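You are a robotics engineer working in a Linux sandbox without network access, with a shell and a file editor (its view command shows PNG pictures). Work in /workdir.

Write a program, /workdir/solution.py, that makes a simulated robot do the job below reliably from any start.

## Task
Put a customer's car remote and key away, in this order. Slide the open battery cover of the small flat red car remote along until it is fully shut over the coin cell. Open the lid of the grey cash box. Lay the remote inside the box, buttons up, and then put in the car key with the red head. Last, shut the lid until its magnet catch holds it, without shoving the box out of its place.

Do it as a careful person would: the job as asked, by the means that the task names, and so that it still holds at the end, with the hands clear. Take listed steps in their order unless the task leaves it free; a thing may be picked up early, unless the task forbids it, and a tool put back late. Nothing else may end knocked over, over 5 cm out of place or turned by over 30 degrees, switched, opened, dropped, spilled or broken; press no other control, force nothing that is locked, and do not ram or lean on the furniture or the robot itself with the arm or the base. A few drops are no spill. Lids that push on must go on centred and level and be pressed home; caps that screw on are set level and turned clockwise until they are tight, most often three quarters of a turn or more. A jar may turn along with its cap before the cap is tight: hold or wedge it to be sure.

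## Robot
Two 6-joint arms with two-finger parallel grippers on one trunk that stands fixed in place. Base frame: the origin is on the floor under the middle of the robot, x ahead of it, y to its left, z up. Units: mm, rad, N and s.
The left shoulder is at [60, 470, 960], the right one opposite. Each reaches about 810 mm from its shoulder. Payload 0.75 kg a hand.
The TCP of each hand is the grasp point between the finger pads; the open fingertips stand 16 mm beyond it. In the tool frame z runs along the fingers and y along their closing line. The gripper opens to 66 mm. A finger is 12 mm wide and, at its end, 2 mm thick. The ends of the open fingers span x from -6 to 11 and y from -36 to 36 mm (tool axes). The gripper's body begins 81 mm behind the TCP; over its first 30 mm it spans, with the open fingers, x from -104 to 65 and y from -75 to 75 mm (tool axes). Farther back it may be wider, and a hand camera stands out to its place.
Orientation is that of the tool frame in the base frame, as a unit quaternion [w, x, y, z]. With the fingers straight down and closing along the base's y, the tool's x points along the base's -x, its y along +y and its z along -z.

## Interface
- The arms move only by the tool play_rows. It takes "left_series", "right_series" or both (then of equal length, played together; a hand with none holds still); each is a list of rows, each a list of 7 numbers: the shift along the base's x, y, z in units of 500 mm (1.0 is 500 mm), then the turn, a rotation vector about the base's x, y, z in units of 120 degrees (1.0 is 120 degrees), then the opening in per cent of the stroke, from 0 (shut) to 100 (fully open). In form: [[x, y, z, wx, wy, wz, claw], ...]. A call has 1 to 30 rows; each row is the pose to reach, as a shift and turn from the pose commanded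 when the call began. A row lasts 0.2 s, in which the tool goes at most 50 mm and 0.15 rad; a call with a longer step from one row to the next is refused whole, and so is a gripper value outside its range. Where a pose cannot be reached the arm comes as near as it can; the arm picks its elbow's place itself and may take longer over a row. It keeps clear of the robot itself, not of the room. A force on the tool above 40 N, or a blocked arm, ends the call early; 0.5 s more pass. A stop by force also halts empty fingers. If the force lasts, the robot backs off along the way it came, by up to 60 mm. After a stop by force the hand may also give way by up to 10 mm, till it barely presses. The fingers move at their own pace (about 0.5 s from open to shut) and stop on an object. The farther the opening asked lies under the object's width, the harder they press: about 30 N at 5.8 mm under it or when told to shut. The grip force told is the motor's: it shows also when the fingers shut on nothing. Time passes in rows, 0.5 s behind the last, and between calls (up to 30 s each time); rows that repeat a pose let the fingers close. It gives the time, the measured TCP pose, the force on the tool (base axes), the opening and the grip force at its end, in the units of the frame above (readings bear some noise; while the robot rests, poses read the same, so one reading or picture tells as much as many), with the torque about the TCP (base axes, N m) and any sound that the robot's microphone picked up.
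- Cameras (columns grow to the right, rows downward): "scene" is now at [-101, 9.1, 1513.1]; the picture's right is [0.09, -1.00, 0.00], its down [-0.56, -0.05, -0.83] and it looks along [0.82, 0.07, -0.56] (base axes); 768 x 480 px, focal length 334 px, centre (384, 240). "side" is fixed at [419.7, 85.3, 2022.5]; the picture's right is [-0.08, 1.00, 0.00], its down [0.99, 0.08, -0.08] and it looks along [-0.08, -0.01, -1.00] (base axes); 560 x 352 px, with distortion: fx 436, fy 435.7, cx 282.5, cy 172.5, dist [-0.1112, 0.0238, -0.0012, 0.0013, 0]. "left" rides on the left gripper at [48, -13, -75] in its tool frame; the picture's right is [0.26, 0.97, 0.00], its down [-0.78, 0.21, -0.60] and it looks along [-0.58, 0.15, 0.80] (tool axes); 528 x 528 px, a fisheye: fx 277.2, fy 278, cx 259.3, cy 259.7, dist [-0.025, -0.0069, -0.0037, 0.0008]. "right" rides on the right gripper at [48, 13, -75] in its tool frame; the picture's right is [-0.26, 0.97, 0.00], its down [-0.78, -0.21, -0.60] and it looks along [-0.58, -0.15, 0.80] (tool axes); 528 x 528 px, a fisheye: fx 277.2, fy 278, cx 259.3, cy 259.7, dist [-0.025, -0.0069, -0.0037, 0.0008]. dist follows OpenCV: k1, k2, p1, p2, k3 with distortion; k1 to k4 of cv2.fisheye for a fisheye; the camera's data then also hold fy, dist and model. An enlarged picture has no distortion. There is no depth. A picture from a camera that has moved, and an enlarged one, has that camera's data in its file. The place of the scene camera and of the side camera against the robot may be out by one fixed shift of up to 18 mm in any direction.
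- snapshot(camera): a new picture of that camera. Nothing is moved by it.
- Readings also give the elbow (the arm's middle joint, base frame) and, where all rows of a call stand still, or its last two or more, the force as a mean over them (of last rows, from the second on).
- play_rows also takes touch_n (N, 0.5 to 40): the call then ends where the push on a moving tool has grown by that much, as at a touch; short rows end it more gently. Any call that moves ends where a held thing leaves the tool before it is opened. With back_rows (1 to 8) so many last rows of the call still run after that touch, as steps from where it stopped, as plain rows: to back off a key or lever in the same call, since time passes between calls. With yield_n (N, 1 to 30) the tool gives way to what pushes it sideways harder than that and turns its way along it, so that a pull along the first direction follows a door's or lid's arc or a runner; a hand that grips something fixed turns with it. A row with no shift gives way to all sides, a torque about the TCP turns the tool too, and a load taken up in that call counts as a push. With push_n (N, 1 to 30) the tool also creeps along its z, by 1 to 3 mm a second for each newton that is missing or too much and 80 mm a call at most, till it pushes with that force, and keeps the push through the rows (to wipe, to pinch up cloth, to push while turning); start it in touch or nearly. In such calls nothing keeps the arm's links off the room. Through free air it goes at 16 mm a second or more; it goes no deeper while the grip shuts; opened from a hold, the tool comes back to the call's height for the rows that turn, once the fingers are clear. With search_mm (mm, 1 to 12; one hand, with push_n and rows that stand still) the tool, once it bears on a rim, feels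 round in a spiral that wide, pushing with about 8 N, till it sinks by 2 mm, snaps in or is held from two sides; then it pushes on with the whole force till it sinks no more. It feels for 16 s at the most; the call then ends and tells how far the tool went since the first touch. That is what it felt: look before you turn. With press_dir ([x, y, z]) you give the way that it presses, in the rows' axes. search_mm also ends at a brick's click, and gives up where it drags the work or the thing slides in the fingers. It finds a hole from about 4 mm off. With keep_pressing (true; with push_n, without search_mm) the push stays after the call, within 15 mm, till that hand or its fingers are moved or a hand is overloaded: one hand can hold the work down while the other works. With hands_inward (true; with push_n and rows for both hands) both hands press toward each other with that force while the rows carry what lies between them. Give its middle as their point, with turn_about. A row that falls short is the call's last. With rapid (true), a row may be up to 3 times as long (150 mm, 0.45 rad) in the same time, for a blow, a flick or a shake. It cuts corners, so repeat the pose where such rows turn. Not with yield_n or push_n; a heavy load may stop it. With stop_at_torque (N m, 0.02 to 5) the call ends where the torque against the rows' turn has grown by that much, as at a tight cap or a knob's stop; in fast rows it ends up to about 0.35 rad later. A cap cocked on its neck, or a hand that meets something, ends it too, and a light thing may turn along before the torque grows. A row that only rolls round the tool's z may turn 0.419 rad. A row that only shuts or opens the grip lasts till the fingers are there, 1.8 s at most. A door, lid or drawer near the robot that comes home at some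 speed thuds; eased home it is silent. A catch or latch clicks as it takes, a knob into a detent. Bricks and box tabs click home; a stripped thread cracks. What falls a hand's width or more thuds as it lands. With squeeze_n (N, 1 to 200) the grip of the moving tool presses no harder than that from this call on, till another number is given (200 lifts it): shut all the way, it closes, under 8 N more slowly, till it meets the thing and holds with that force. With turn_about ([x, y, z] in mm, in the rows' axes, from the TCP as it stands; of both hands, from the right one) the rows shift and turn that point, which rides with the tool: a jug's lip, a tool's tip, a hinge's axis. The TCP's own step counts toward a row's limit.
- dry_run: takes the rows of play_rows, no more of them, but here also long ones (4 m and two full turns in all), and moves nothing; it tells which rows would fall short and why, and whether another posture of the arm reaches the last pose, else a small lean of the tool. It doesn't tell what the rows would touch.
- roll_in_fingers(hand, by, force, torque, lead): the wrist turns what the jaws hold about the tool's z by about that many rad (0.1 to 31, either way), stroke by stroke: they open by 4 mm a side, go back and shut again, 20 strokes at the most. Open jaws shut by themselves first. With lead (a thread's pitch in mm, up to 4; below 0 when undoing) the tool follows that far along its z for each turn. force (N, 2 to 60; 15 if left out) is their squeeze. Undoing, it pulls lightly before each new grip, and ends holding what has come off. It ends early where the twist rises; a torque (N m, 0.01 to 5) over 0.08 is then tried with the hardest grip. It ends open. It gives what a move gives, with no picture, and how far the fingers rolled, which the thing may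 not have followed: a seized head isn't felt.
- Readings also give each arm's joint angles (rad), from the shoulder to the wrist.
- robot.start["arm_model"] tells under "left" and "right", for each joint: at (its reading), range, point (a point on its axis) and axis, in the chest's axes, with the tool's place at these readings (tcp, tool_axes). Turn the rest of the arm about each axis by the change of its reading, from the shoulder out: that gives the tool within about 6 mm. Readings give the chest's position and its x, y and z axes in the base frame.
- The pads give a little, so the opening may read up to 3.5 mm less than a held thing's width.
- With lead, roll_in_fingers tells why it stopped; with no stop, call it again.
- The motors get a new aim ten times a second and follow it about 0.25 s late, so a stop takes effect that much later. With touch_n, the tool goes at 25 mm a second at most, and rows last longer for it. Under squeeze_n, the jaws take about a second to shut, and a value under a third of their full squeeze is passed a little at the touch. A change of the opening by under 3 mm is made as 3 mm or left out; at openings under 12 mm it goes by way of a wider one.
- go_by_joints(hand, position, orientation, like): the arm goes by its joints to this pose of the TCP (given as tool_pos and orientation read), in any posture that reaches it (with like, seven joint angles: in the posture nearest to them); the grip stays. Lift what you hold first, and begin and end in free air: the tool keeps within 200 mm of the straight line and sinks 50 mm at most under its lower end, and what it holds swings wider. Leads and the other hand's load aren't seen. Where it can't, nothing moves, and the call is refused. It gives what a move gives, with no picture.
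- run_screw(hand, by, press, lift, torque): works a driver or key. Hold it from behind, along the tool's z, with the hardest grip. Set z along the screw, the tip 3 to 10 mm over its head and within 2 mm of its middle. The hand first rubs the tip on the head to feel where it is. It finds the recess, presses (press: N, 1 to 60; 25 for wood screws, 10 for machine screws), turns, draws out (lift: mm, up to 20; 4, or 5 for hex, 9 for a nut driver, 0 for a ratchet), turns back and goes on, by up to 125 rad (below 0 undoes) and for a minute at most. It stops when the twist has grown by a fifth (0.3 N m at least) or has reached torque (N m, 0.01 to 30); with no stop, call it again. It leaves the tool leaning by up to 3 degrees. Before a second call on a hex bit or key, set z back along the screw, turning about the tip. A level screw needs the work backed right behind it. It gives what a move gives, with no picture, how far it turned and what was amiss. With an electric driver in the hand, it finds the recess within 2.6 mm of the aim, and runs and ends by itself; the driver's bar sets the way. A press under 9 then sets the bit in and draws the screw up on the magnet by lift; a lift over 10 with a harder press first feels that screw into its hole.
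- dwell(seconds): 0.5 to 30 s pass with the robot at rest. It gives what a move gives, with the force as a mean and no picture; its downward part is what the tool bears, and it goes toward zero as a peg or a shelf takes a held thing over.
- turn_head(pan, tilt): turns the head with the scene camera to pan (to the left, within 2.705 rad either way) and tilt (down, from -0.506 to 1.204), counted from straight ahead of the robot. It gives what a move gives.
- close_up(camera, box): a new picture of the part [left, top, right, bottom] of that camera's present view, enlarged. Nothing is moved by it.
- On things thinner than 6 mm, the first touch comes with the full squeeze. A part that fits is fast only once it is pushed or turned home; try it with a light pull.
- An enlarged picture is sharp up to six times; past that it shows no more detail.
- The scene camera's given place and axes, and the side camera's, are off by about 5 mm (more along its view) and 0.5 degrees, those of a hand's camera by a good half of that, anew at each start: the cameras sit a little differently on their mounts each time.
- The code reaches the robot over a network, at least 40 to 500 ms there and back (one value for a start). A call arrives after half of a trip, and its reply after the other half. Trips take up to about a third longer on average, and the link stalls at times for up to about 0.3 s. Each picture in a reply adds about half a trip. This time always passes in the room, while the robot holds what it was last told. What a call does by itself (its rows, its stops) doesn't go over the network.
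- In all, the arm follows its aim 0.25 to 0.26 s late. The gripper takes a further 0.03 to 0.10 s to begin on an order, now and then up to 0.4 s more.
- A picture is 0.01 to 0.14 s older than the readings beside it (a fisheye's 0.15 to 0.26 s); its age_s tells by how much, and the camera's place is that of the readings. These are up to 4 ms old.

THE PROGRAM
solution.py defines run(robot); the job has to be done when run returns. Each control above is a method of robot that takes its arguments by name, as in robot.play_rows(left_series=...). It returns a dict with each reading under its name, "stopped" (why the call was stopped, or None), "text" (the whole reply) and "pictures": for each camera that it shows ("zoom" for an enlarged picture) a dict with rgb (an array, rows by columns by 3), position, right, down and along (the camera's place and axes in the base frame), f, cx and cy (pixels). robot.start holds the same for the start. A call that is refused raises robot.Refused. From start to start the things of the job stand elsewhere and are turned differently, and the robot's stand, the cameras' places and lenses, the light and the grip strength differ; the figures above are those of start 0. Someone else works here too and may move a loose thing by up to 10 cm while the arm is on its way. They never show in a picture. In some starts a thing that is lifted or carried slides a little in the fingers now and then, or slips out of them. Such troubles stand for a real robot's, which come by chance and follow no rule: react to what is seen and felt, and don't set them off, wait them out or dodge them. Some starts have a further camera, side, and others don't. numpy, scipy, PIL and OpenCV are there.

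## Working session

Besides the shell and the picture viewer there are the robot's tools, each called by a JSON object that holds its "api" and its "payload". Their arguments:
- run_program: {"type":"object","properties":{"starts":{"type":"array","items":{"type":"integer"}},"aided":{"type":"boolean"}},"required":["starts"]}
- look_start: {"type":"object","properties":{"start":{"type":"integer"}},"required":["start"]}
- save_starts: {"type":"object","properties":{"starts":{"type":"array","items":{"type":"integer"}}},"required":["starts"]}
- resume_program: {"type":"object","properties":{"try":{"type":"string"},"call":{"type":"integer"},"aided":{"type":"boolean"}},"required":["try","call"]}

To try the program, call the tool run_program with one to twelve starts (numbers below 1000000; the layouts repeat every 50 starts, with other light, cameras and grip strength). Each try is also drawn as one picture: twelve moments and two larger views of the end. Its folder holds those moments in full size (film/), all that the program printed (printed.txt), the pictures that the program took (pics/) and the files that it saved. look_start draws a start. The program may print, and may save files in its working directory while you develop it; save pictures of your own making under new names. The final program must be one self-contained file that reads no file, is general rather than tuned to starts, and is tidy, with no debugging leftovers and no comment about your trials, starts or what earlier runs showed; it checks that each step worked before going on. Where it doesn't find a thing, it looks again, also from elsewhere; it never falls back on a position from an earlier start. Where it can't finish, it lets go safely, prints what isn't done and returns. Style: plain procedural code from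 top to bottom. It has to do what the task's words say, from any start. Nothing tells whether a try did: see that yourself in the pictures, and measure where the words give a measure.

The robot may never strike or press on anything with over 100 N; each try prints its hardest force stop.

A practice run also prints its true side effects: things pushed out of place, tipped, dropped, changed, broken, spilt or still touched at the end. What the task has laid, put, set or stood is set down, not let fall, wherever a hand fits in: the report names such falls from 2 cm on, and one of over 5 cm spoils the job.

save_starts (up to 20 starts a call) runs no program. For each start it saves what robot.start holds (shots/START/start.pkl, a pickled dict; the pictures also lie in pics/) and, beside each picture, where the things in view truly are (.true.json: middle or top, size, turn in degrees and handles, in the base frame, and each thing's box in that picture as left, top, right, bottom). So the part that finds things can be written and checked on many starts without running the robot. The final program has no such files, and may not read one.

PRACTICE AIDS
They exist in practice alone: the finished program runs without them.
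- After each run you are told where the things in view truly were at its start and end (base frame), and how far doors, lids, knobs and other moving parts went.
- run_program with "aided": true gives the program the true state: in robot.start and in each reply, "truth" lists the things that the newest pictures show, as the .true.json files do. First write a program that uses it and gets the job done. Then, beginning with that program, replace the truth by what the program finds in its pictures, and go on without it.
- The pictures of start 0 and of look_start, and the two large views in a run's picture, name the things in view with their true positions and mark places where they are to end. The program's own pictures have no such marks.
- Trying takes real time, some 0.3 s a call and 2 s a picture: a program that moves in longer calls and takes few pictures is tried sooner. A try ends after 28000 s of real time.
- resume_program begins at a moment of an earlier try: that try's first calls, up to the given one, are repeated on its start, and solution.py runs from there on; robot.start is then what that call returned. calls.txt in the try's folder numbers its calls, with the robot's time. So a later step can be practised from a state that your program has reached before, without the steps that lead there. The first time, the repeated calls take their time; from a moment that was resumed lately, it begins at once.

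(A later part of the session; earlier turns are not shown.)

```bash
cd /workdir; cat src/c_see.py src/d_find.py
```

```text
# ---------------------------------------------------------------- pictures

def project(picture, points):
    d = np.asarray(points, float) - picture["position"]
    x, y, z = d @ picture["right"], d @ picture["down"], d @ picture["along"]
    if picture.get("model") == "fisheye":
        r = np.hypot(x, y) + 1e-9
        angle = np.minimum(np.arctan2(r, z), 1.4)
        scale = angle * np.polyval([*picture["dist"][::-1], 1], angle ** 2) / r
    else:
        scale = 1 / np.maximum(z, 1)
    return np.stack([picture["cx"] + picture["f"] * x * scale,
                     picture["cy"] + picture.get("fy", picture["f"]) * y * scale], -1)


def sample(picture, image, points, outside=0.0):
    """Values of an image, which is laid out like the picture, where these points show."""
    u = project(picture, points) - 0.5
    return map_coordinates(image, [u[..., 1], u[..., 0]], order=1, cval=outside)


def blot(picture, corners):
    """Marks the part of a picture that a convex body hides."""
    points = (corners[:, None] + np.linspace(0, 1, 4)[:, None, None, None] * (corners - corners[:, None])).reshape(-1, 3)
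    points = points[(points - picture["position"]) @ picture["along"] > 5]
    if len(points):
        cv2.fillConvexPoly(picture["clear"], cv2.convexHull(project(picture, points).astype(np.int32)), 0)


def prepared(picture, camera):
    """Adds to a picture the colour measures that the searches use, and where the arms leave it clear."""
    picture = dict(picture, position=picture["position"] + (camera == "scene") * S.head_shift)
    r, g, b = gaussian_filter(picture["rgb"].astype(np.float32), (0.8, 0.8, 0)).transpose(2, 0, 1) + 8
    picture["red"] = r - (g + b) / 2
    picture["is_red"] = np.clip(((r - g - np.abs(g - b)) / r - 0.1) / 0.2, 0, 1)
    picture["light"] = np.log((r + g + b) / 3)
    picture["warm"] = gaussian_filter(np.log(r / (0.7 * g + 0.3 * b)), 0.6)
    picture["clear"] = np.ones(r.shape, np.float32)
    if picture.get("model") == "fisheye":
        rows, columns = np.indices(r.shape)
        picture["clear"][(np.hypot(columns - picture["cx"], rows - picture["cy"]) > 280) | (rows > 460)] = 0
    for hand in HANDS:
        tip, axes = read_pose(hand)
        if hand == camera:
            for side, (x0, x1, y1, z1, x2, x3, y2, z2) in itertools.product((1, -1), (
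                    (-6, 6, 3, 1, -18, 13, 19, -32), (-18, 13, 19, -32, -31, 31, 30, -70))):
                corners = vec(*itertools.product((x0, x1), (-1, y1), (z1,)), *itertools.product((x2, x3), (-1, y2), (z2,)))
                blot(picture, tip + ((corners + EY * read_width(hand) / 2) * [1, side, 1]) @ axes.T)
            continue
        middles, radii, _ = arm_balls(hand, read_joints(hand), read_width(hand))
        for middle, radius in zip(middles, radii + 16):
            if (middle - picture["position"]) @ picture["along"] > radius:
                size = 1.15 * radius * picture["f"] / norm(middle - picture["position"])
                cv2.circle(picture["clear"], tuple(int(v) for v in project(picture, middle)), int(size), 0, -1)
    return picture


def snapshot(camera):
    return prepared(S.robot.snapshot(camera=camera)["pictures"][camera], camera)


def enlarged(picture, camera, place, size):
    """A close-up of what lies within size mm of a place in the camera's present picture."""
    middle = project(picture, place)
    half = max(20, size * picture["f"] / norm(place - picture["position"]))
    limit = np.array(picture["rgb"].shape[1::-1])
    low = np.clip(middle - half, 0, limit - 40)
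    box = [int(v) for v in (*low, *np.clip(middle + half, low + 40, limit))]
    return prepared(S.robot.close_up(camera=camera, box=box)["pictures"]["zoom"], camera)


def find_fingertips(hand):
    """Where the fingertips lie in tool axes, as the hand's own camera shows them."""
    picture = S.robot.start["pictures"][hand]
    tcp, axes = read_pose(hand)
    image = gaussian_filter(picture["rgb"].astype(np.float32).mean(2), 0.7)
    corners = vec((-13.76, 2.38, -25), (-5, 0, 0), (5, 0, 0), (5, 1.66, 0), (7.64, 9.37, -15)) + EY * read_width(hand) / 2
    points, tangents = np.concatenate([line(a, b, 1.2) for a, b in zip(corners, corners[1:])], 1)
    side = np.repeat([1, -1], len(points))[:, None]
    points, tangents = np.vstack([points, points * [1, -1, 1]]), np.vstack([tangents, tangents * [1, -1, 1]])

    def shown(offset):
        return project(picture, tcp + (points + offset) @ axes.T)

    offset = vec(3, 0, 17.5)
    for reach in (30, 30, 20, 12, 6, 4, 3):
        u = shown(offset)
        normals = unit((shown(offset + 0.1 * tangents) - u)[:, ::-1] * [1, -1]) * side
        steps = np.arange(-reach, reach + 1.0)
        at = u[:, None] + steps[:, None] * normals[:, None] - 0.5
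        slope = np.gradient(map_coordinates(image, [at[..., 1], at[..., 0]], order=1), axis=1)
        index, strength = peaks(slope, 1.0)
        edges = u + (index - reach)[:, None] * normals
        offset = least_squares(lambda d: np.sum((shown(d) - edges) * normals, 1) * (strength > 6), offset,
                               loss="cauchy", f_scale=reach / 5).x
    return offset if norm(offset - vec(0, 0, 16)) < 12 else vec(0, 0, 16)


# ---------------------------------------------------------------- the shapes of the things

def ring(half_x, half_y, radius, z, x=0.0, y=0.0, n=5):
    """Points round a level rectangle with rounded corners."""
    a = np.linspace(0, np.pi / 2, n)
    quarter = np.column_stack([half_x - radius + radius * np.cos(a), half_y - radius + radius * np.sin(a), np.zeros(n)])
    return np.vstack([quarter * [i, j, 1] for i in (1, -1) for j in (1, -1)]) + [x, y, z]


def line(a, b, step):
    n = max(2, int(norm(b - a) / step))
    return a + (b - a) * (np.arange(n)[:, None] + 0.5) / n, np.tile(unit(b - a), (n, 1))


def bodies(name, lid):
    """A thing as convex bodies, each with 1 if it has the thing's colour and -1 if it stands out from it."""
    if name == "key":
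        return [(np.vstack([ring(18.5 - inset, 13 - inset, 7 - inset, z) for inset, z in ((2, 0), (0, 2), (0, 5), (2, 7))]), 1)]
    if name == "remote":
        case = np.vstack([ring(20, 40, 2, 1.6, n=2), ring(20, 40, 2, 11.4, n=2), ring(18, 38, 0, 0, n=2), ring(18, 38, 0, 13, n=2)])
        return [(case, 1)] + [(np.vstack([ring(r, r, r, z, x, -24, 9) for r, z in ((7.5, 13), (7.5, 17.2), (6.7, 18))]), -1)
                              for x in (9.5, -9.5)]
    tub, top = (np.vstack([ring(BOX_X - inset, BOX_Y - inset, 10, z) for inset, z in levels])
                for levels in (((7.5, 0), (0, 53)), ((0, 54), (2, 75), (8, 78.5), (20, LID_TOP))))
    return [(tub, 1), (on_lid(top, lid), 1)] if lid else [(np.vstack([tub, top]), 1)]


def flattened(eye, body, points):
    """Points on a picture plane that faces the body."""
    w = unit(body.mean(0) - eye)
    u = unit(np.cross(w, vec(0.3, 0.9, 0.1)))
    d = points - eye
    return (1000 * np.column_stack([d @ u, d @ np.cross(w, u)]) / np.maximum(d @ w, 1)[:, None]).astype(np.float32)


def outline(eye, body, step):
    """Points on the outline of a convex body as seen from eye, with tangents and outward normals."""
    a = body[cv2.convexHull(flattened(eye, body, body), returnPoints=False)[:, 0]]
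    sides = np.roll(a, -1, 0) - a
    lengths = norm(np.cross(sides, unit(body.mean(0) - eye))) + 1e-9
    ends = np.r_[0, np.cumsum(lengths)]
    along = np.arange(step / 2, ends[-1], step)
    k = np.searchsorted(ends, along) - 1
    points, tangents = a[k] + sides[k] * ((along - ends[k]) / lengths[k])[:, None], unit(sides[k])
    normals = unit(np.cross(tangents, points - eye))
    return points, tangents, normals * np.sign(np.sum(normals * (points - body.mean(0)), 1))[:, None]


def beside(eye, body, points, margin):
    """Which of the points show outside a convex body's outline."""
    hull = cv2.convexHull(flattened(eye, body, body))
    limit = -1000 * margin / norm(body.mean(0) - eye)
    return np.array([cv2.pointPolygonTest(hull, (float(x), float(y)), True) < limit for x, y in flattened(eye, body, points)])


def edges_of(name, eye, lid):
    """Edges to be seen from eye: points, tangents, normals, the measure that shows them and how.

    With 1 the measure falls along the normal, with -1 it rises, and 0 is a dark line.
    """
    parts = bodies(name, lid)
    if name != "box":
        return [(*outline(eye, body, 1.5), "red", sign) for body, sign in parts]
    found = []
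    for body, _ in parts:
        edge = np.array(outline(eye, body, 4))
        for other, _ in parts:
            if other is not body:
                edge = edge[:, beside(eye, other, edge[0], 3)]
        found.append((*edge, "warm", 1))
    if lid:
        return found
    for out, along, depth, half in ((EX, EY, BOX_X, 72), (-EX, EY, BOX_X, 72), (EY, EX, BOX_Y, 112), (-EY, EX, BOX_Y, 112)):
        for inset, z, kind in ((0.3, RIM, 0), (2, 75, -1)):
            middle = out * (depth - inset) + z * UP
            points, tangents = line(middle - half * along, middle + half * along, 3)
            view = unit(eye - points)
            seen = (view @ out > 0.3) & ((view[:, 2] > 0.15) if kind else (np.abs(points[:, 0]) > 40))
            found.append((points[seen], tangents[seen], unit(np.cross(view, np.cross(UP, view)))[seen], "light", kind))
    return found


# ---------------------------------------------------------------- finding the things

def peaks(profiles, weight):
    """Place and height of the highest peak in each row."""
    j = np.argmax((profiles * weight)[:, 1:-1], 1) + 1
    a, b, c = (profiles[np.arange(len(j)), j + k] for k in (-1, 0, 1))
    return j + np.clip(0.5 * (a - c) / np.minimum(a - 2 * b + c, -1e-9), -1, 1), b


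def match_edge(picture, place, axes, edge, reach):
    """Looks for an edge within reach mm of where it should show. Gives the points that were found,
    their pixels, their normals scaled to mm, and how many points were in view."""
    points, tangents, normals, measure, kind = edge
    world = points @ axes.T + place
    u = project(picture, world)
    across = unit((project(picture, world + 0.1 * tangents @ axes.T) - u)[:, ::-1] * [1, -1])
    scale = 10 * np.sum(across * (project(picture, world + 0.1 * normals @ axes.T) - u), 1)
    across, scale = across * np.sign(scale)[:, None], np.abs(scale) + 1e-6
    span = (np.clip(reach * scale, 1, 60) + 2)[:, None]
    steps = np.arange(-int(span.max()), int(span.max()) + 1.0)
    at = (u[:, None] + steps[:, None] * across[:, None] - 0.5).transpose(2, 0, 1)[::-1]
    values = map_coordinates(picture[measure], at, order=1, mode="nearest")
    clear = map_coordinates(picture["clear"], at, order=0) > 0
    response = -kind * np.gradient(values, axis=1) if kind else gaussian_filter1d(values, 1.2, 1, order=2, mode="nearest")
    index, strength = peaks(response * clear, np.exp(-0.5 * (steps / span) ** 2) * (np.abs(steps) < span))
    seen = clear[:, len(steps) // 2]
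    good = seen & (strength > 0.3 * np.percentile(strength[seen], 80) + 1e-6) if seen.any() else seen
    pixels = u + (index + steps[0])[:, None] * across
    return points[good], pixels[good], (across / np.minimum(scale, 3)[:, None])[good], seen.sum()


def fit(picture, name, place, axes, reaches, spread, pivot, lid=0.0):
    """Fits a thing's edges to a picture. Spread tells how far it may shift and turn about the pivot.

    Gives its pose and the share of its edges in view that were found in place.
    """
    def posed(change):
        rotation = turn(change[3:])
        return pivot + rotation @ (place - pivot) + change[:3], rotation @ axes

    def misses(change):
        p, a = posed(change)
        return np.sum((project(picture, points @ a.T + p) - pixels) * normals, 1)

    change = np.zeros(6)
    for reach in reaches:
        p, a = posed(change)
        found = [match_edge(picture, p, a, edge, reach)
                 for edge in edges_of(name, (picture["position"] - p) @ a, lid) if len(edge[0])]
        points, pixels, normals = (np.vstack([part[i] for part in found]) for i in range(3))
        for _ in range(4):
            miss = misses(change)
            slope = np.column_stack([(misses(change + 1e-4 * d) - miss) / 1e-4 for d in np.eye(6)])
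            weight = 1 / (reach ** 2 / 4 + 4 * miss ** 2)
            change -= np.linalg.solve(slope.T @ (slope * weight[:, None]) + np.diag(spread ** -2),
                                      slope.T @ (weight * miss) + change / spread ** 2)
    return (*posed(change), np.sum(np.abs(misses(change)) < 0.7 * reaches[-1]) / max(40, sum(part[3] for part in found)))


def search(picture, name, middle, half, lid=0.0, yaws=np.arange(0, 360, 10) * DEG):
    """The upright pose within half (x, y) of middle in which a thing's colour best fills its outline, and a score."""
    cell, level, border, size = (4.0, 45.0, 4, 65) if name == "box" else (1.5, HEIGHT[name], 4, 42)
    counts = (np.asarray(half) / cell).astype(int) + size
    grid = np.stack(np.meshgrid(np.arange(-counts[0], counts[0] + 1), np.arange(-counts[1], counts[1] + 1), [0]), -1)
    points = middle + cell * grid[:, :, 0] + level * UP
    clear = sample(picture, picture["clear"], points)
    if name == "box":
        warm = sample(picture, picture["warm"], points)
        warm -= np.percentile(warm[clear > 0.5], 25) if np.any(clear > 0.5) else 0
        colour = np.clip(np.minimum(warm - 0.06, 0.55 - warm) / 0.1, 0, 1)
    else:
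        colour = sample(picture, picture["is_red"], points)
        if name == "key" and "remote" in S.things:
            place, axes = S.things["remote"]
            colour[np.all(np.abs((points - place) @ axes)[..., :2] < (24, 44), -1)] = 0

    def share(mask):
        filled, seen = (cv2.matchTemplate(image.astype(np.float32), mask, cv2.TM_CCORR) for image in (colour * clear, clear))
        return (filled + 0.04 * mask.sum()) / (seen + 0.1 * mask.sum() + 1e-6)

    eye, best = picture["position"] - middle, (-np.inf, None, None)
    for yaw in yaws:
        masks = {sign: np.zeros((2 * size + 1, 2 * size + 1), np.float32) for sign in (1, -1)}
        for body, sign in bodies(name, lid):
            rays = body @ about(2, yaw).T - eye
            flat = eye[:2] + rays[:, :2] * (level - eye[2]) / np.minimum(rays[:, 2:], -20)
            cv2.fillConvexPoly(masks[sign], cv2.convexHull(np.round(flat / cell + size).astype(np.int32)), 1)
        around = cv2.dilate(masks[1], np.ones((3, 3)), iterations=border) - masks[1]
        within = masks[1] if name == "box" else masks[1] - cv2.erode(masks[1], np.ones((3, 3)), iterations=border)
        score = share(within * (1 - masks[-1])) - share(around)
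        if masks[-1].any():
            score = score * (1 - 0.25 * share(masks[-1]))
        row, column = np.unravel_index(np.argmax(score), score.shape)
        if score[row, column] > best[0]:
            best = (score[row, column], points[row + size, column + size] - level * UP, about(2, yaw))
    return best[1], best[2], best[0]


def shades(picture, place, axes, points):
    world = place + points @ axes.T
    return np.stack([sample(picture, picture["light"], world), 3 * sample(picture, picture["warm"], world)], -1)


def stands_out(picture, place, axes, points, reference):
    """How much these points of a thing differ in shade from the reference points."""
    if sample(picture, picture["clear"], place + np.vstack([points, reference]) @ axes.T).mean() < 0.9:
        return 0.0
    plain = np.median(shades(picture, place, axes, reference), 0)
    return np.mean(norm(shades(picture, place, axes, points) - plain)) - np.mean(norm(shades(picture, place, axes, reference) - plain))


def frontness(picture, place, axes):
    """Above 0 if the shut box's -y wall bears the tab and the lock, below 0 if it bears the hinges."""
    eye = (picture["position"] - place) @ axes

    def feature(spans, plain, heights):
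        best = 0.0
        for y, z in heights:
            points, reference = (vec(*[(side * x, y, z) for a, b in xs for x in range(a, b, 2) for side in (1, -1)])
                                 for xs in (spans, plain))
            if eye[1] < -BOX_Y - 0.15 * eye[2] or beside(eye, bodies("box", 0)[0][0], points, 0.5).all():
                best = max(best, stands_out(picture, place, axes, points, reference))
        return best

    wall = ((39, 47), (95, 109))
    tab = feature(((0, 30),), wall, ((-88, 57), (-90, 60), (-87, 63)))
    lock = feature(((0, 8),), ((18, 34),), ((-84, 28), (-84, 33), (-84, 38)))
    return max(tab, lock) - feature(((55, 85),), wall, ((-87, 52), (-88, 55), (-86, 57)))


def bladeness(picture, place, axes):
    """How plainly a blade runs from the key's head along its x."""
    blade, left, right = (line(vec(24, y, 3.5), vec(54, y, 3.5), 1)[0] for y in (0, 10, -10))
    return min(stands_out(picture, place, axes, blade, side) for side in (left, right))


# ---------------------------------------------------------------- looking for the things

def the_right_way(picture, name, place, axes):
    """Of a pose and its half turn, the one with the box's tab or the key's blade on the proper side."""
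    measure = frontness if name == "box" else bladeness
    return max((axes, axes @ about(2, np.pi)), key=lambda a: measure(picture, place, a))


def find(picture, camera, name):
    """Looks for a thing all over the bench and notes its pose. False if the picture doesn't show it."""
    known = name == "box" and name in S.things
    if known:
        yaws = yaw_of(S.things[name][1]) + np.arange(-30, 31, 5) * DEG
        place, axes, score, lid = max(((*search(picture, name, S.things[name][0], (110, 110), lid, yaws), lid)
                                       for lid in (0.0, LID_STOP)), key=lambda found: found[2])
    else:
        place, lid = search(picture, name, vec(490, 80, BENCH), (230, 500))[0], 0.0
        place, axes, score = search(picture, name, place, (30, 30))
    if score < 0.4:
        return False
    close = enlarged(picture, camera, place + (50 * UP if name == "box" else 0), 220 if name == "box" else 75)
    reaches = (12, 8, 6, 4, 3) if name == "box" else (4, 3, 2, 2)
    place, axes, quality = fit(close, name, place, axes, reaches, vec(20, 20, 3, 0.01, 0.01, 0.2), place, lid)
    if quality < 0.45:
        return False
    if name != "remote" and not known:
        axes = the_right_way(close, name, place, axes)
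    S.things[name] = (vec(*place[:2], BENCH), about(2, yaw_of(axes)))
    if name == "box":
        S.lid, S.box_place = lid, S.box_place if known else S.things[name][0]
    return True


def survey(names):
    """Finds things with the head's camera, or failing that with those of the hands from several places."""
    for hand in HANDS:
        go_home(hand)
    missing = list(names)
    for camera, spot in (("scene", None), ("left", None), ("right", None), ("left", (380, 200)), ("right", (380, -200))):
        if spot:
            travel(camera, joints_for(camera, vec(*spot, BENCH + 290), tool_axes(vec(0.3, 0, -1), EY)), STROKE)
        picture = snapshot(camera)
        if camera == "scene":
            S.view = picture
        missing = [name for name in missing if not find(picture, camera, name)]
        if spot:
            go_home(camera)
        if not missing:
            return
    raise Stuck("the " + " and the ".join(missing) + " can't be seen")


def sight(hand, name, within=0, lid=0.0):
    """Corrects the frame that a hand works in by its own camera, and gives the picture.

    The thing is sought within so many mm, or else taken to be nearly in place. None if it isn't there.
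    """
    picture, tip, tilt = snapshot(hand), read_tip(hand), S.tilt[hand]
    place, axes = S.frame[hand]
    starts, spread = [vec(0, 0, 0)], vec(12, 12, 7, 0.05, 0.05, 0.07) if within else vec(5, 5, 3, 0.025, 0.025, 0.04)
    if name != "box":
        reaches = (6, 4, 3, 2, 1, 1)
    elif within:
        reaches, starts = (14, 10, 7, 5, 3, 2, 2), starts + list(0.4 * within * about(2, np.arange(6) * np.pi / 3)[..., 0])
    else:
        reaches = (8, 6, 4, 2, 2)
    if within > 35 or within and name != "box":
        turns = np.arange(-20, 21, 5) if name == "box" else np.arange(0, 360, 10)
        place, axes, score = search(picture, name, place, (within, within), lid, yaw_of(axes) + turns * DEG)
        if score < 0.3:
            return None
    place, axes = tip + tilt @ (place - tip), tilt @ axes
    place, axes, quality = max((fit(picture, name, place + start, axes, reaches, spread, tip, lid) for start in starts),
                               key=lambda found: found[2] - 0.002 * norm(found[0] - place))
    if quality < 0.4:
        return None
    if name == "key" and within:
        axes = the_right_way(picture, name, place, axes)
    S.tilt[hand] = tilt = turn(np.cross(UP, axes[:, 2]))
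    S.frame[hand] = (tip + (place - tip) @ tilt, about(2, yaw_of(tilt.T @ axes)))
    return picture


def arrive(hand, name, tip, axes, width, lid=0.0):
    """Brings a hand to a pose near a thing and sights it. False if it is gone from where it was."""
    if not approach(hand, name, tip, axes, width) or sight(hand, name, 30 if name == "box" else 50, lid) is None:
        return False
    return abs(yaw_of(S.things[name][1].T @ S.frame[hand][1])) < 20 * DEG


def align_head_camera():
    """Each hand looks down at the box, which shows how far the head's camera is out against the arms."""
    survey(("box",))
    place, axes = S.things["box"]
    shifts = []
    for hand in HANDS:
        onward = unit((place - SHOULDER[hand]) * (1, 1, 0))
        back = max(50, norm((place - SHOULDER[hand])[:2]) - 530)
        pose = tool_axes(0.55 * onward - UP, np.cross(UP, onward))
        approach(hand, "box", (200 * UP - back * onward) @ axes, axes.T @ pose, STROKE)
        if sight(hand, "box", 50) is not None:
            shifts.append((S.frame[hand][0] - place) * (1, 1, 0))
        go_home(hand)
    if shifts:
        S.head_shift = np.mean(shifts, 0)
        S.box_place = place + S.head_shift
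```

```bash
cd /workdir; cat src/e_1move.py src/e_2cover.py
```

```text
# ---------------------------------------------------------------- ways of handling a thing

def ways_at(point, axes, width, cost):
    """Ways of setting the fingertips on a point of a thing, one for each of the axes.

    The fingertips' lowest corner comes to the point; away is the direction in which the hand comes and goes.
    """
    return SimpleNamespace(tips=point + np.clip(axes[:, 2:, 0] * 40, -5, 5) * axes[..., 0], axes=axes, width=width,
                           away=UP - axes[..., 2] * (0.4, 0.4, 0), cost=cost)


def grips(name):
    """Ways to grip a thing across its width."""
    flip, lean = combinations((1, -1), np.arange(-45, 46, 7.5) * DEG)
    axes = tool_axes(-UP, flip[:, None] * (EX if name == "remote" else EY)) @ about(1, lean)
    return ways_at(UP, axes, WIDTH[name] + 16, lean ** 2)


def presses(name):
    """Ways to press on a thing's top with shut fingers."""
    swing, lean, roll = combinations(np.arange(0, 360, 30) * DEG, vec(5, 25, 42) * DEG, np.arange(0, 360, 90) * DEG)
    axes = about(2, swing) @ about(1, lean) @ tool_axes(-UP, EY) @ about(2, roll)
    return ways_at(vec(0, -28, LID_TOP) if name == "box" else HEIGHT[name] * UP, axes, 0, lean ** 2)


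def pinches():
    """Ways to pinch the battery cover along the remote, with the finger at the remote's end a little lower."""
    flip, lean = combinations((1, -1), np.arange(-40, 41, 10) * DEG)
    axes = about(1, lean) @ about(0, -7 * DEG) @ tool_axes(-UP, flip[:, None] * EY)
    return ways_at(vec(0, 22, 10), axes, 50, 3 * lean ** 2)


def way_costs(name, ways, places, turns, lid):
    """The cost of each hand, pose of a thing and way of handling it."""
    path = ways.tips[:, None] + vec(0, 40, CARRY)[:, None] * ways.away[:, None]
    tips = places[:, None, None] + apply(turns[:, None, None], path)
    axes = turns[:, None, None] @ ways.axes[:, None]
    obstacles = blocks(lid, without=(name,))
    return np.array([path_cost(hand, joints_for(hand, tips, axes), ways.width, obstacles, touching=20) + ways.cost
                     for hand in HANDS])


def cheapest(ways, cost, places, turns):
    """The plan with the least of these costs by hand, pose and way."""
    side, pose, way = np.unravel_index(np.argmin(varied(cost)), cost.shape)
    return SimpleNamespace(cost=cost[side, pose, way], hand=HANDS[side], tip=ways.tips[way], axes=ways.axes[way],
                           away=ways.away[way], place=places[pose], turn=turns[pose])


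def present_pose(name):
    return S.things[name][0][None], S.things[name][1][None]


def footprint(name, places, turns, wider=0):
    middle, half = BLOCK[name]
    spread = vec(*itertools.product(np.linspace(-1, 1, 5), np.linspace(-1, 1, 5), (0,)))
    return places[:, None] + apply(turns[:, None], middle + spread * (vec(*half) + wider))


def room_for(name, places, turns):
    return gap_to(footprint(name, places, turns), blocks(without=(name,))).min(1)


def bare(name, places, turns):
    """In which of these poses a thing would lie on bare bench, as the head's camera shows it."""
    points = footprint(name, places, turns, 14)
    warm = sample(S.view, S.view["warm"], points)
    bench = np.median(sample(S.view, S.view["warm"], vec(*itertools.product(range(330, 450, 20), range(-450, 450, 20), (BENCH,)))))
    known = gap_to(points, blocks()[1:]) < 22
    return (np.mean((np.abs(warm - bench) > 0.12) & ~known, 1) < 0.1) & (points[..., 0].min(1) > BENCH_FRONT)


# ---------------------------------------------------------------- dragging and carrying

def drag(name, plan):
    """Slides a thing over the bench under the shut fingertips."""
    hand, (place, axes) = plan.hand, S.things[name]
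    by = (plan.place - place) @ axes
    press, weight = (11, BOX_WEIGHT) if name == "box" else (5, 0)
    if not arrive(hand, name, plan.tip + 95 * plan.away, plan.axes, STROKE):
        return False
    move(hand, [(plan.tip + 30 * plan.away, plan.axes, 0)], 10, hold=2)
    sight(hand, name)
    move(hand, [(plan.tip + 8 * UP, plan.axes, 0)], 6)
    move(hand, [(plan.tip, plan.axes, 0)], 3, -press * UP)
    move(hand, [(in_frame(hand)[0] + by, plan.axes, 0)], 3, 0.25 * (press + weight) * unit(by) - press * UP)
    stay(hand, 0, 3)
    return shift(hand, 60 * plan.away, 10)


def holds(hand, name):
    return abs(read_width(hand) - WIDTH[name] + 1) < 5


def carry(name, plan):
    """Picks a thing up, carries it and sets it down by touch. True if it is then seen in its new place."""
    hand, tip, axes, away = plan.hand, plan.tip, plan.axes, plan.away
    wide, tight = WIDTH[name] + 18, WIDTH[name] - 10
    if not arrive(hand, name, tip + 95 * away, axes, STROKE):
        return False
    move(hand, [(tip + 35 * away, axes, wide)], 12)
    if sight(hand, name) is None:
        return False
    move(hand, [(tip + 10 * UP, axes, wide)], 6)
    move(hand, [(tip - 2 * UP, axes, wide)], 3, -2 * UP)
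    stay(hand, wide, 1, -1 * UP)
    stay(hand, tight, 6, -1 * UP)
    if not holds(hand, name):
        return False
    offset = S.frame[hand][0] - S.things.pop(name)[0]
    points = footprint(name, np.zeros((1, 3)), np.eye(3)[None])[0, ::2]
    S.load[hand] = np.column_stack([(points - tip) @ axes, np.full(len(points), HEIGHT[name] / 2 + 4)])
    move(hand, [(tip + 15 * UP, axes, tight), (tip + CARRY * away, axes, tight)], 10, NO_FORCE)
    box_place, box_axes = S.things["box"]
    place, turned = (plan.place - box_place) @ box_axes, box_axes.T @ plan.turn
    tip, axes, away = place + turned @ tip, turned @ axes, turned @ away
    if not holds(hand, name) or not approach(hand, "box", tip + CARRY * away, axes, tight) or not holds(hand, name):
        return False
    if place[2] < 1 or sight(hand, "box", 40, S.lid) is None:
        S.frame[hand] = (box_place + offset, box_axes)
    move(hand, [(tip + 65 * away, axes, tight), (tip + 14 * away, axes, tight)], 8, NO_FORCE)
    move(hand, [(tip - 5 * UP, axes, tight)], 3, -3 * UP)
    stay(hand, WIDTH[name] + 14, 5, -1 * UP)
    S.load[hand] = NO_LOAD
    shift(hand, 70 * away, 10)
    seen_place, seen_axes = S.frame[hand]
    S.frame[hand] = (seen_place + seen_axes @ place, seen_axes @ turned)
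    if sight(hand, name, 25) is None:
        return False
    at = box_place + box_axes @ ((S.frame[hand][0] - seen_place) @ seen_axes)
    S.things[name] = (vec(*at[:2], plan.place[2]), box_axes @ seen_axes.T @ S.frame[hand][1])
    return True


def spare_poses(name):
    """Poses to which a thing may be carried on its way: along the bench's front, or on the shut lid."""
    x, y, yaw = combinations((340, 380), np.arange(-400, 401, 40), np.arange(0, 360, 30) * DEG)
    places, turns = np.column_stack([x, y, BENCH + 0 * x]), about(2, yaw)
    box_place, box_axes = S.things["box"]
    outside = np.any(np.abs((places - box_place) @ box_axes)[:, :2] > (BOX_X, BOX_Y), 1)
    free = outside & (room_for(name, places, turns) > 20) & bare(name, places, turns)
    if S.lid:
        return places[free], turns[free]
    x, y, yaw = combinations((-45, 0, 45), (-42, 42), (0, np.pi))
    return (np.vstack([places[free], box_place + np.column_stack([x, y, LID_TOP + 0 * x]) @ box_axes.T]),
            np.vstack([turns[free], box_axes @ about(2, yaw + (name == "remote") * np.pi / 2)]))


def dragged_poses(name):
    """The thing's present pose, and those to which it could be dragged from there."""
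    place, axes = S.things[name]
    way, far = combinations(np.arange(0, 360, 30) * DEG, (30, 55, 80))
    by, turns = far[:, None] * about(2, way)[..., 0], np.tile(axes, (len(way), 1, 1))
    least = min(room_for(name, *present_pose(name))[0], 10)
    free = np.all([(room_for(name, place + k * by, turns) > least - 1) & bare(name, place + k * by, turns) for k in (0.3, 0.6, 1)], 0)
    free &= place[2] < BENCH + 1
    return np.vstack([place, place + by[free]]), np.vstack([axes[None], turns[free]])


def plan_detour(name, onward):
    """The first move (drag or carry, and its plan) that brings a thing to a much better place, or None.

    Onward gives the cost of what is to be done with the thing for any of its poses.
    """
    if S.things[name][0][2] < BENCH + 1 and onward(*present_pose(name))[0] < 1.5 * DETOUR:
        return None
    near = dragged_poses(name)
    places, turns = (np.vstack(pair) for pair in zip(near, spare_poses(name)))
    value = onward(places, turns) + 1000 * (places[:, 2] > BENCH + 1)
    stay_put = value[0]
    gripped = way_costs(name, grips(name), places, turns, S.lid)
    for _ in range(2):
        value = np.minimum(value, DETOUR + (gripped + (gripped + value[:, None]).min(1, keepdims=True)).min((0, 2)))
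    value += 0.004 * norm(places - places[0])
    value[0] = np.inf
    pressed = way_costs(name, presses(name), *near, S.lid)
    moves = ((carry, cheapest(grips(name), gripped[:, :1] + gripped + value[:, None], places, turns)),
             (drag, cheapest(presses(name), pressed[:, :1] + pressed + value[:len(near[0]), None], *near)))
    action, plan = min(moves, key=lambda pair: pair[1].cost)
    return (action, plan) if plan.cost + DETOUR < stay_put else None


def put_within_reach(name, onward):
    """Moves a thing out of a place where it is cramped or too far from the hand that needs it."""
    for _ in range(5):
        detour = plan_detour(name, onward)
        if detour is None:
            return
        action, plan = detour
        done = action(name, plan)
        if not done:
            let_go()
        survey(("box",) if done and action is carry else ("box", name))


def slide_box(place):
    ways, (start, axes) = presses("box"), S.things["box"]
    poses = np.array([start, place]), np.array([axes, axes])
    cost = way_costs("box", ways, *poses, 0.0).sum(1, keepdims=True)
    if not drag("box", cheapest(ways, cost, poses[0][1:], poses[1][1:])):
        let_go()
    survey(("box",))


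# ---------------------------------------------------------------- the battery cover

def cover_gap(hand, picture):
    """How many mm the cover stands open, told by where its three ribs and its edges lie."""
    return S.cover_gap(hand, picture)


def shut_cover():
    """Slides the cover up to its detent with a fingertip, then pinches it home against the remote's end."""
    survey(("box", "remote", "key"))
    put_within_reach("remote", lambda *poses: way_costs("remote", pinches(), *poses, 0.0).min((0, 2)))
    plan = cheapest(pinches(), way_costs("remote", pinches(), *present_pose("remote"), 0.0), *present_pose("remote"))
    hand = plan.hand

    def pose(y, z, width):
        return plan.tip + vec(0, y - 22, z - 10) + max(z - 25, 0) * (plan.away - UP), plan.axes, width

    if not arrive(hand, "remote", *pose(10, 105, STROKE)):
        return False
    for _ in range(5):
        move(hand, [pose(15, 55, STROKE)], 12)
        picture = sight(hand, "remote", 25)
        if picture is None:
            return False
        gap = cover_gap(hand, picture)
        if gap < 1.5:
            shift(hand, 40 * plan.away, 15)
            return True
        if gap > 8:
            move(hand, [pose(24 - gap, 30, 0)], 6, hold=3)
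            if sight(hand, "remote") is None:
                return False
            move(hand, [pose(24 - gap, 20, 0)], 4)
            move(hand, [pose(24 - gap, 15, 0)], 2, -5 * UP)
            move(hand, [pose(23, 15, 0)], 3, -5 * UP)
        else:
            move(hand, [pose(22, 28, 50)], 6)
            if sight(hand, "remote") is None:
                return False
            move(hand, [pose(22, 17, 50)], 4)
            move(hand, [pose(22, 10, 50)], 2, -4 * UP)
            stay(hand, 50, 1, -5 * UP)
            stay(hand, 22, 8, -5 * UP)
            stay(hand, 46, 3)
        shift(hand, 25 * UP, 8)
    return False
```

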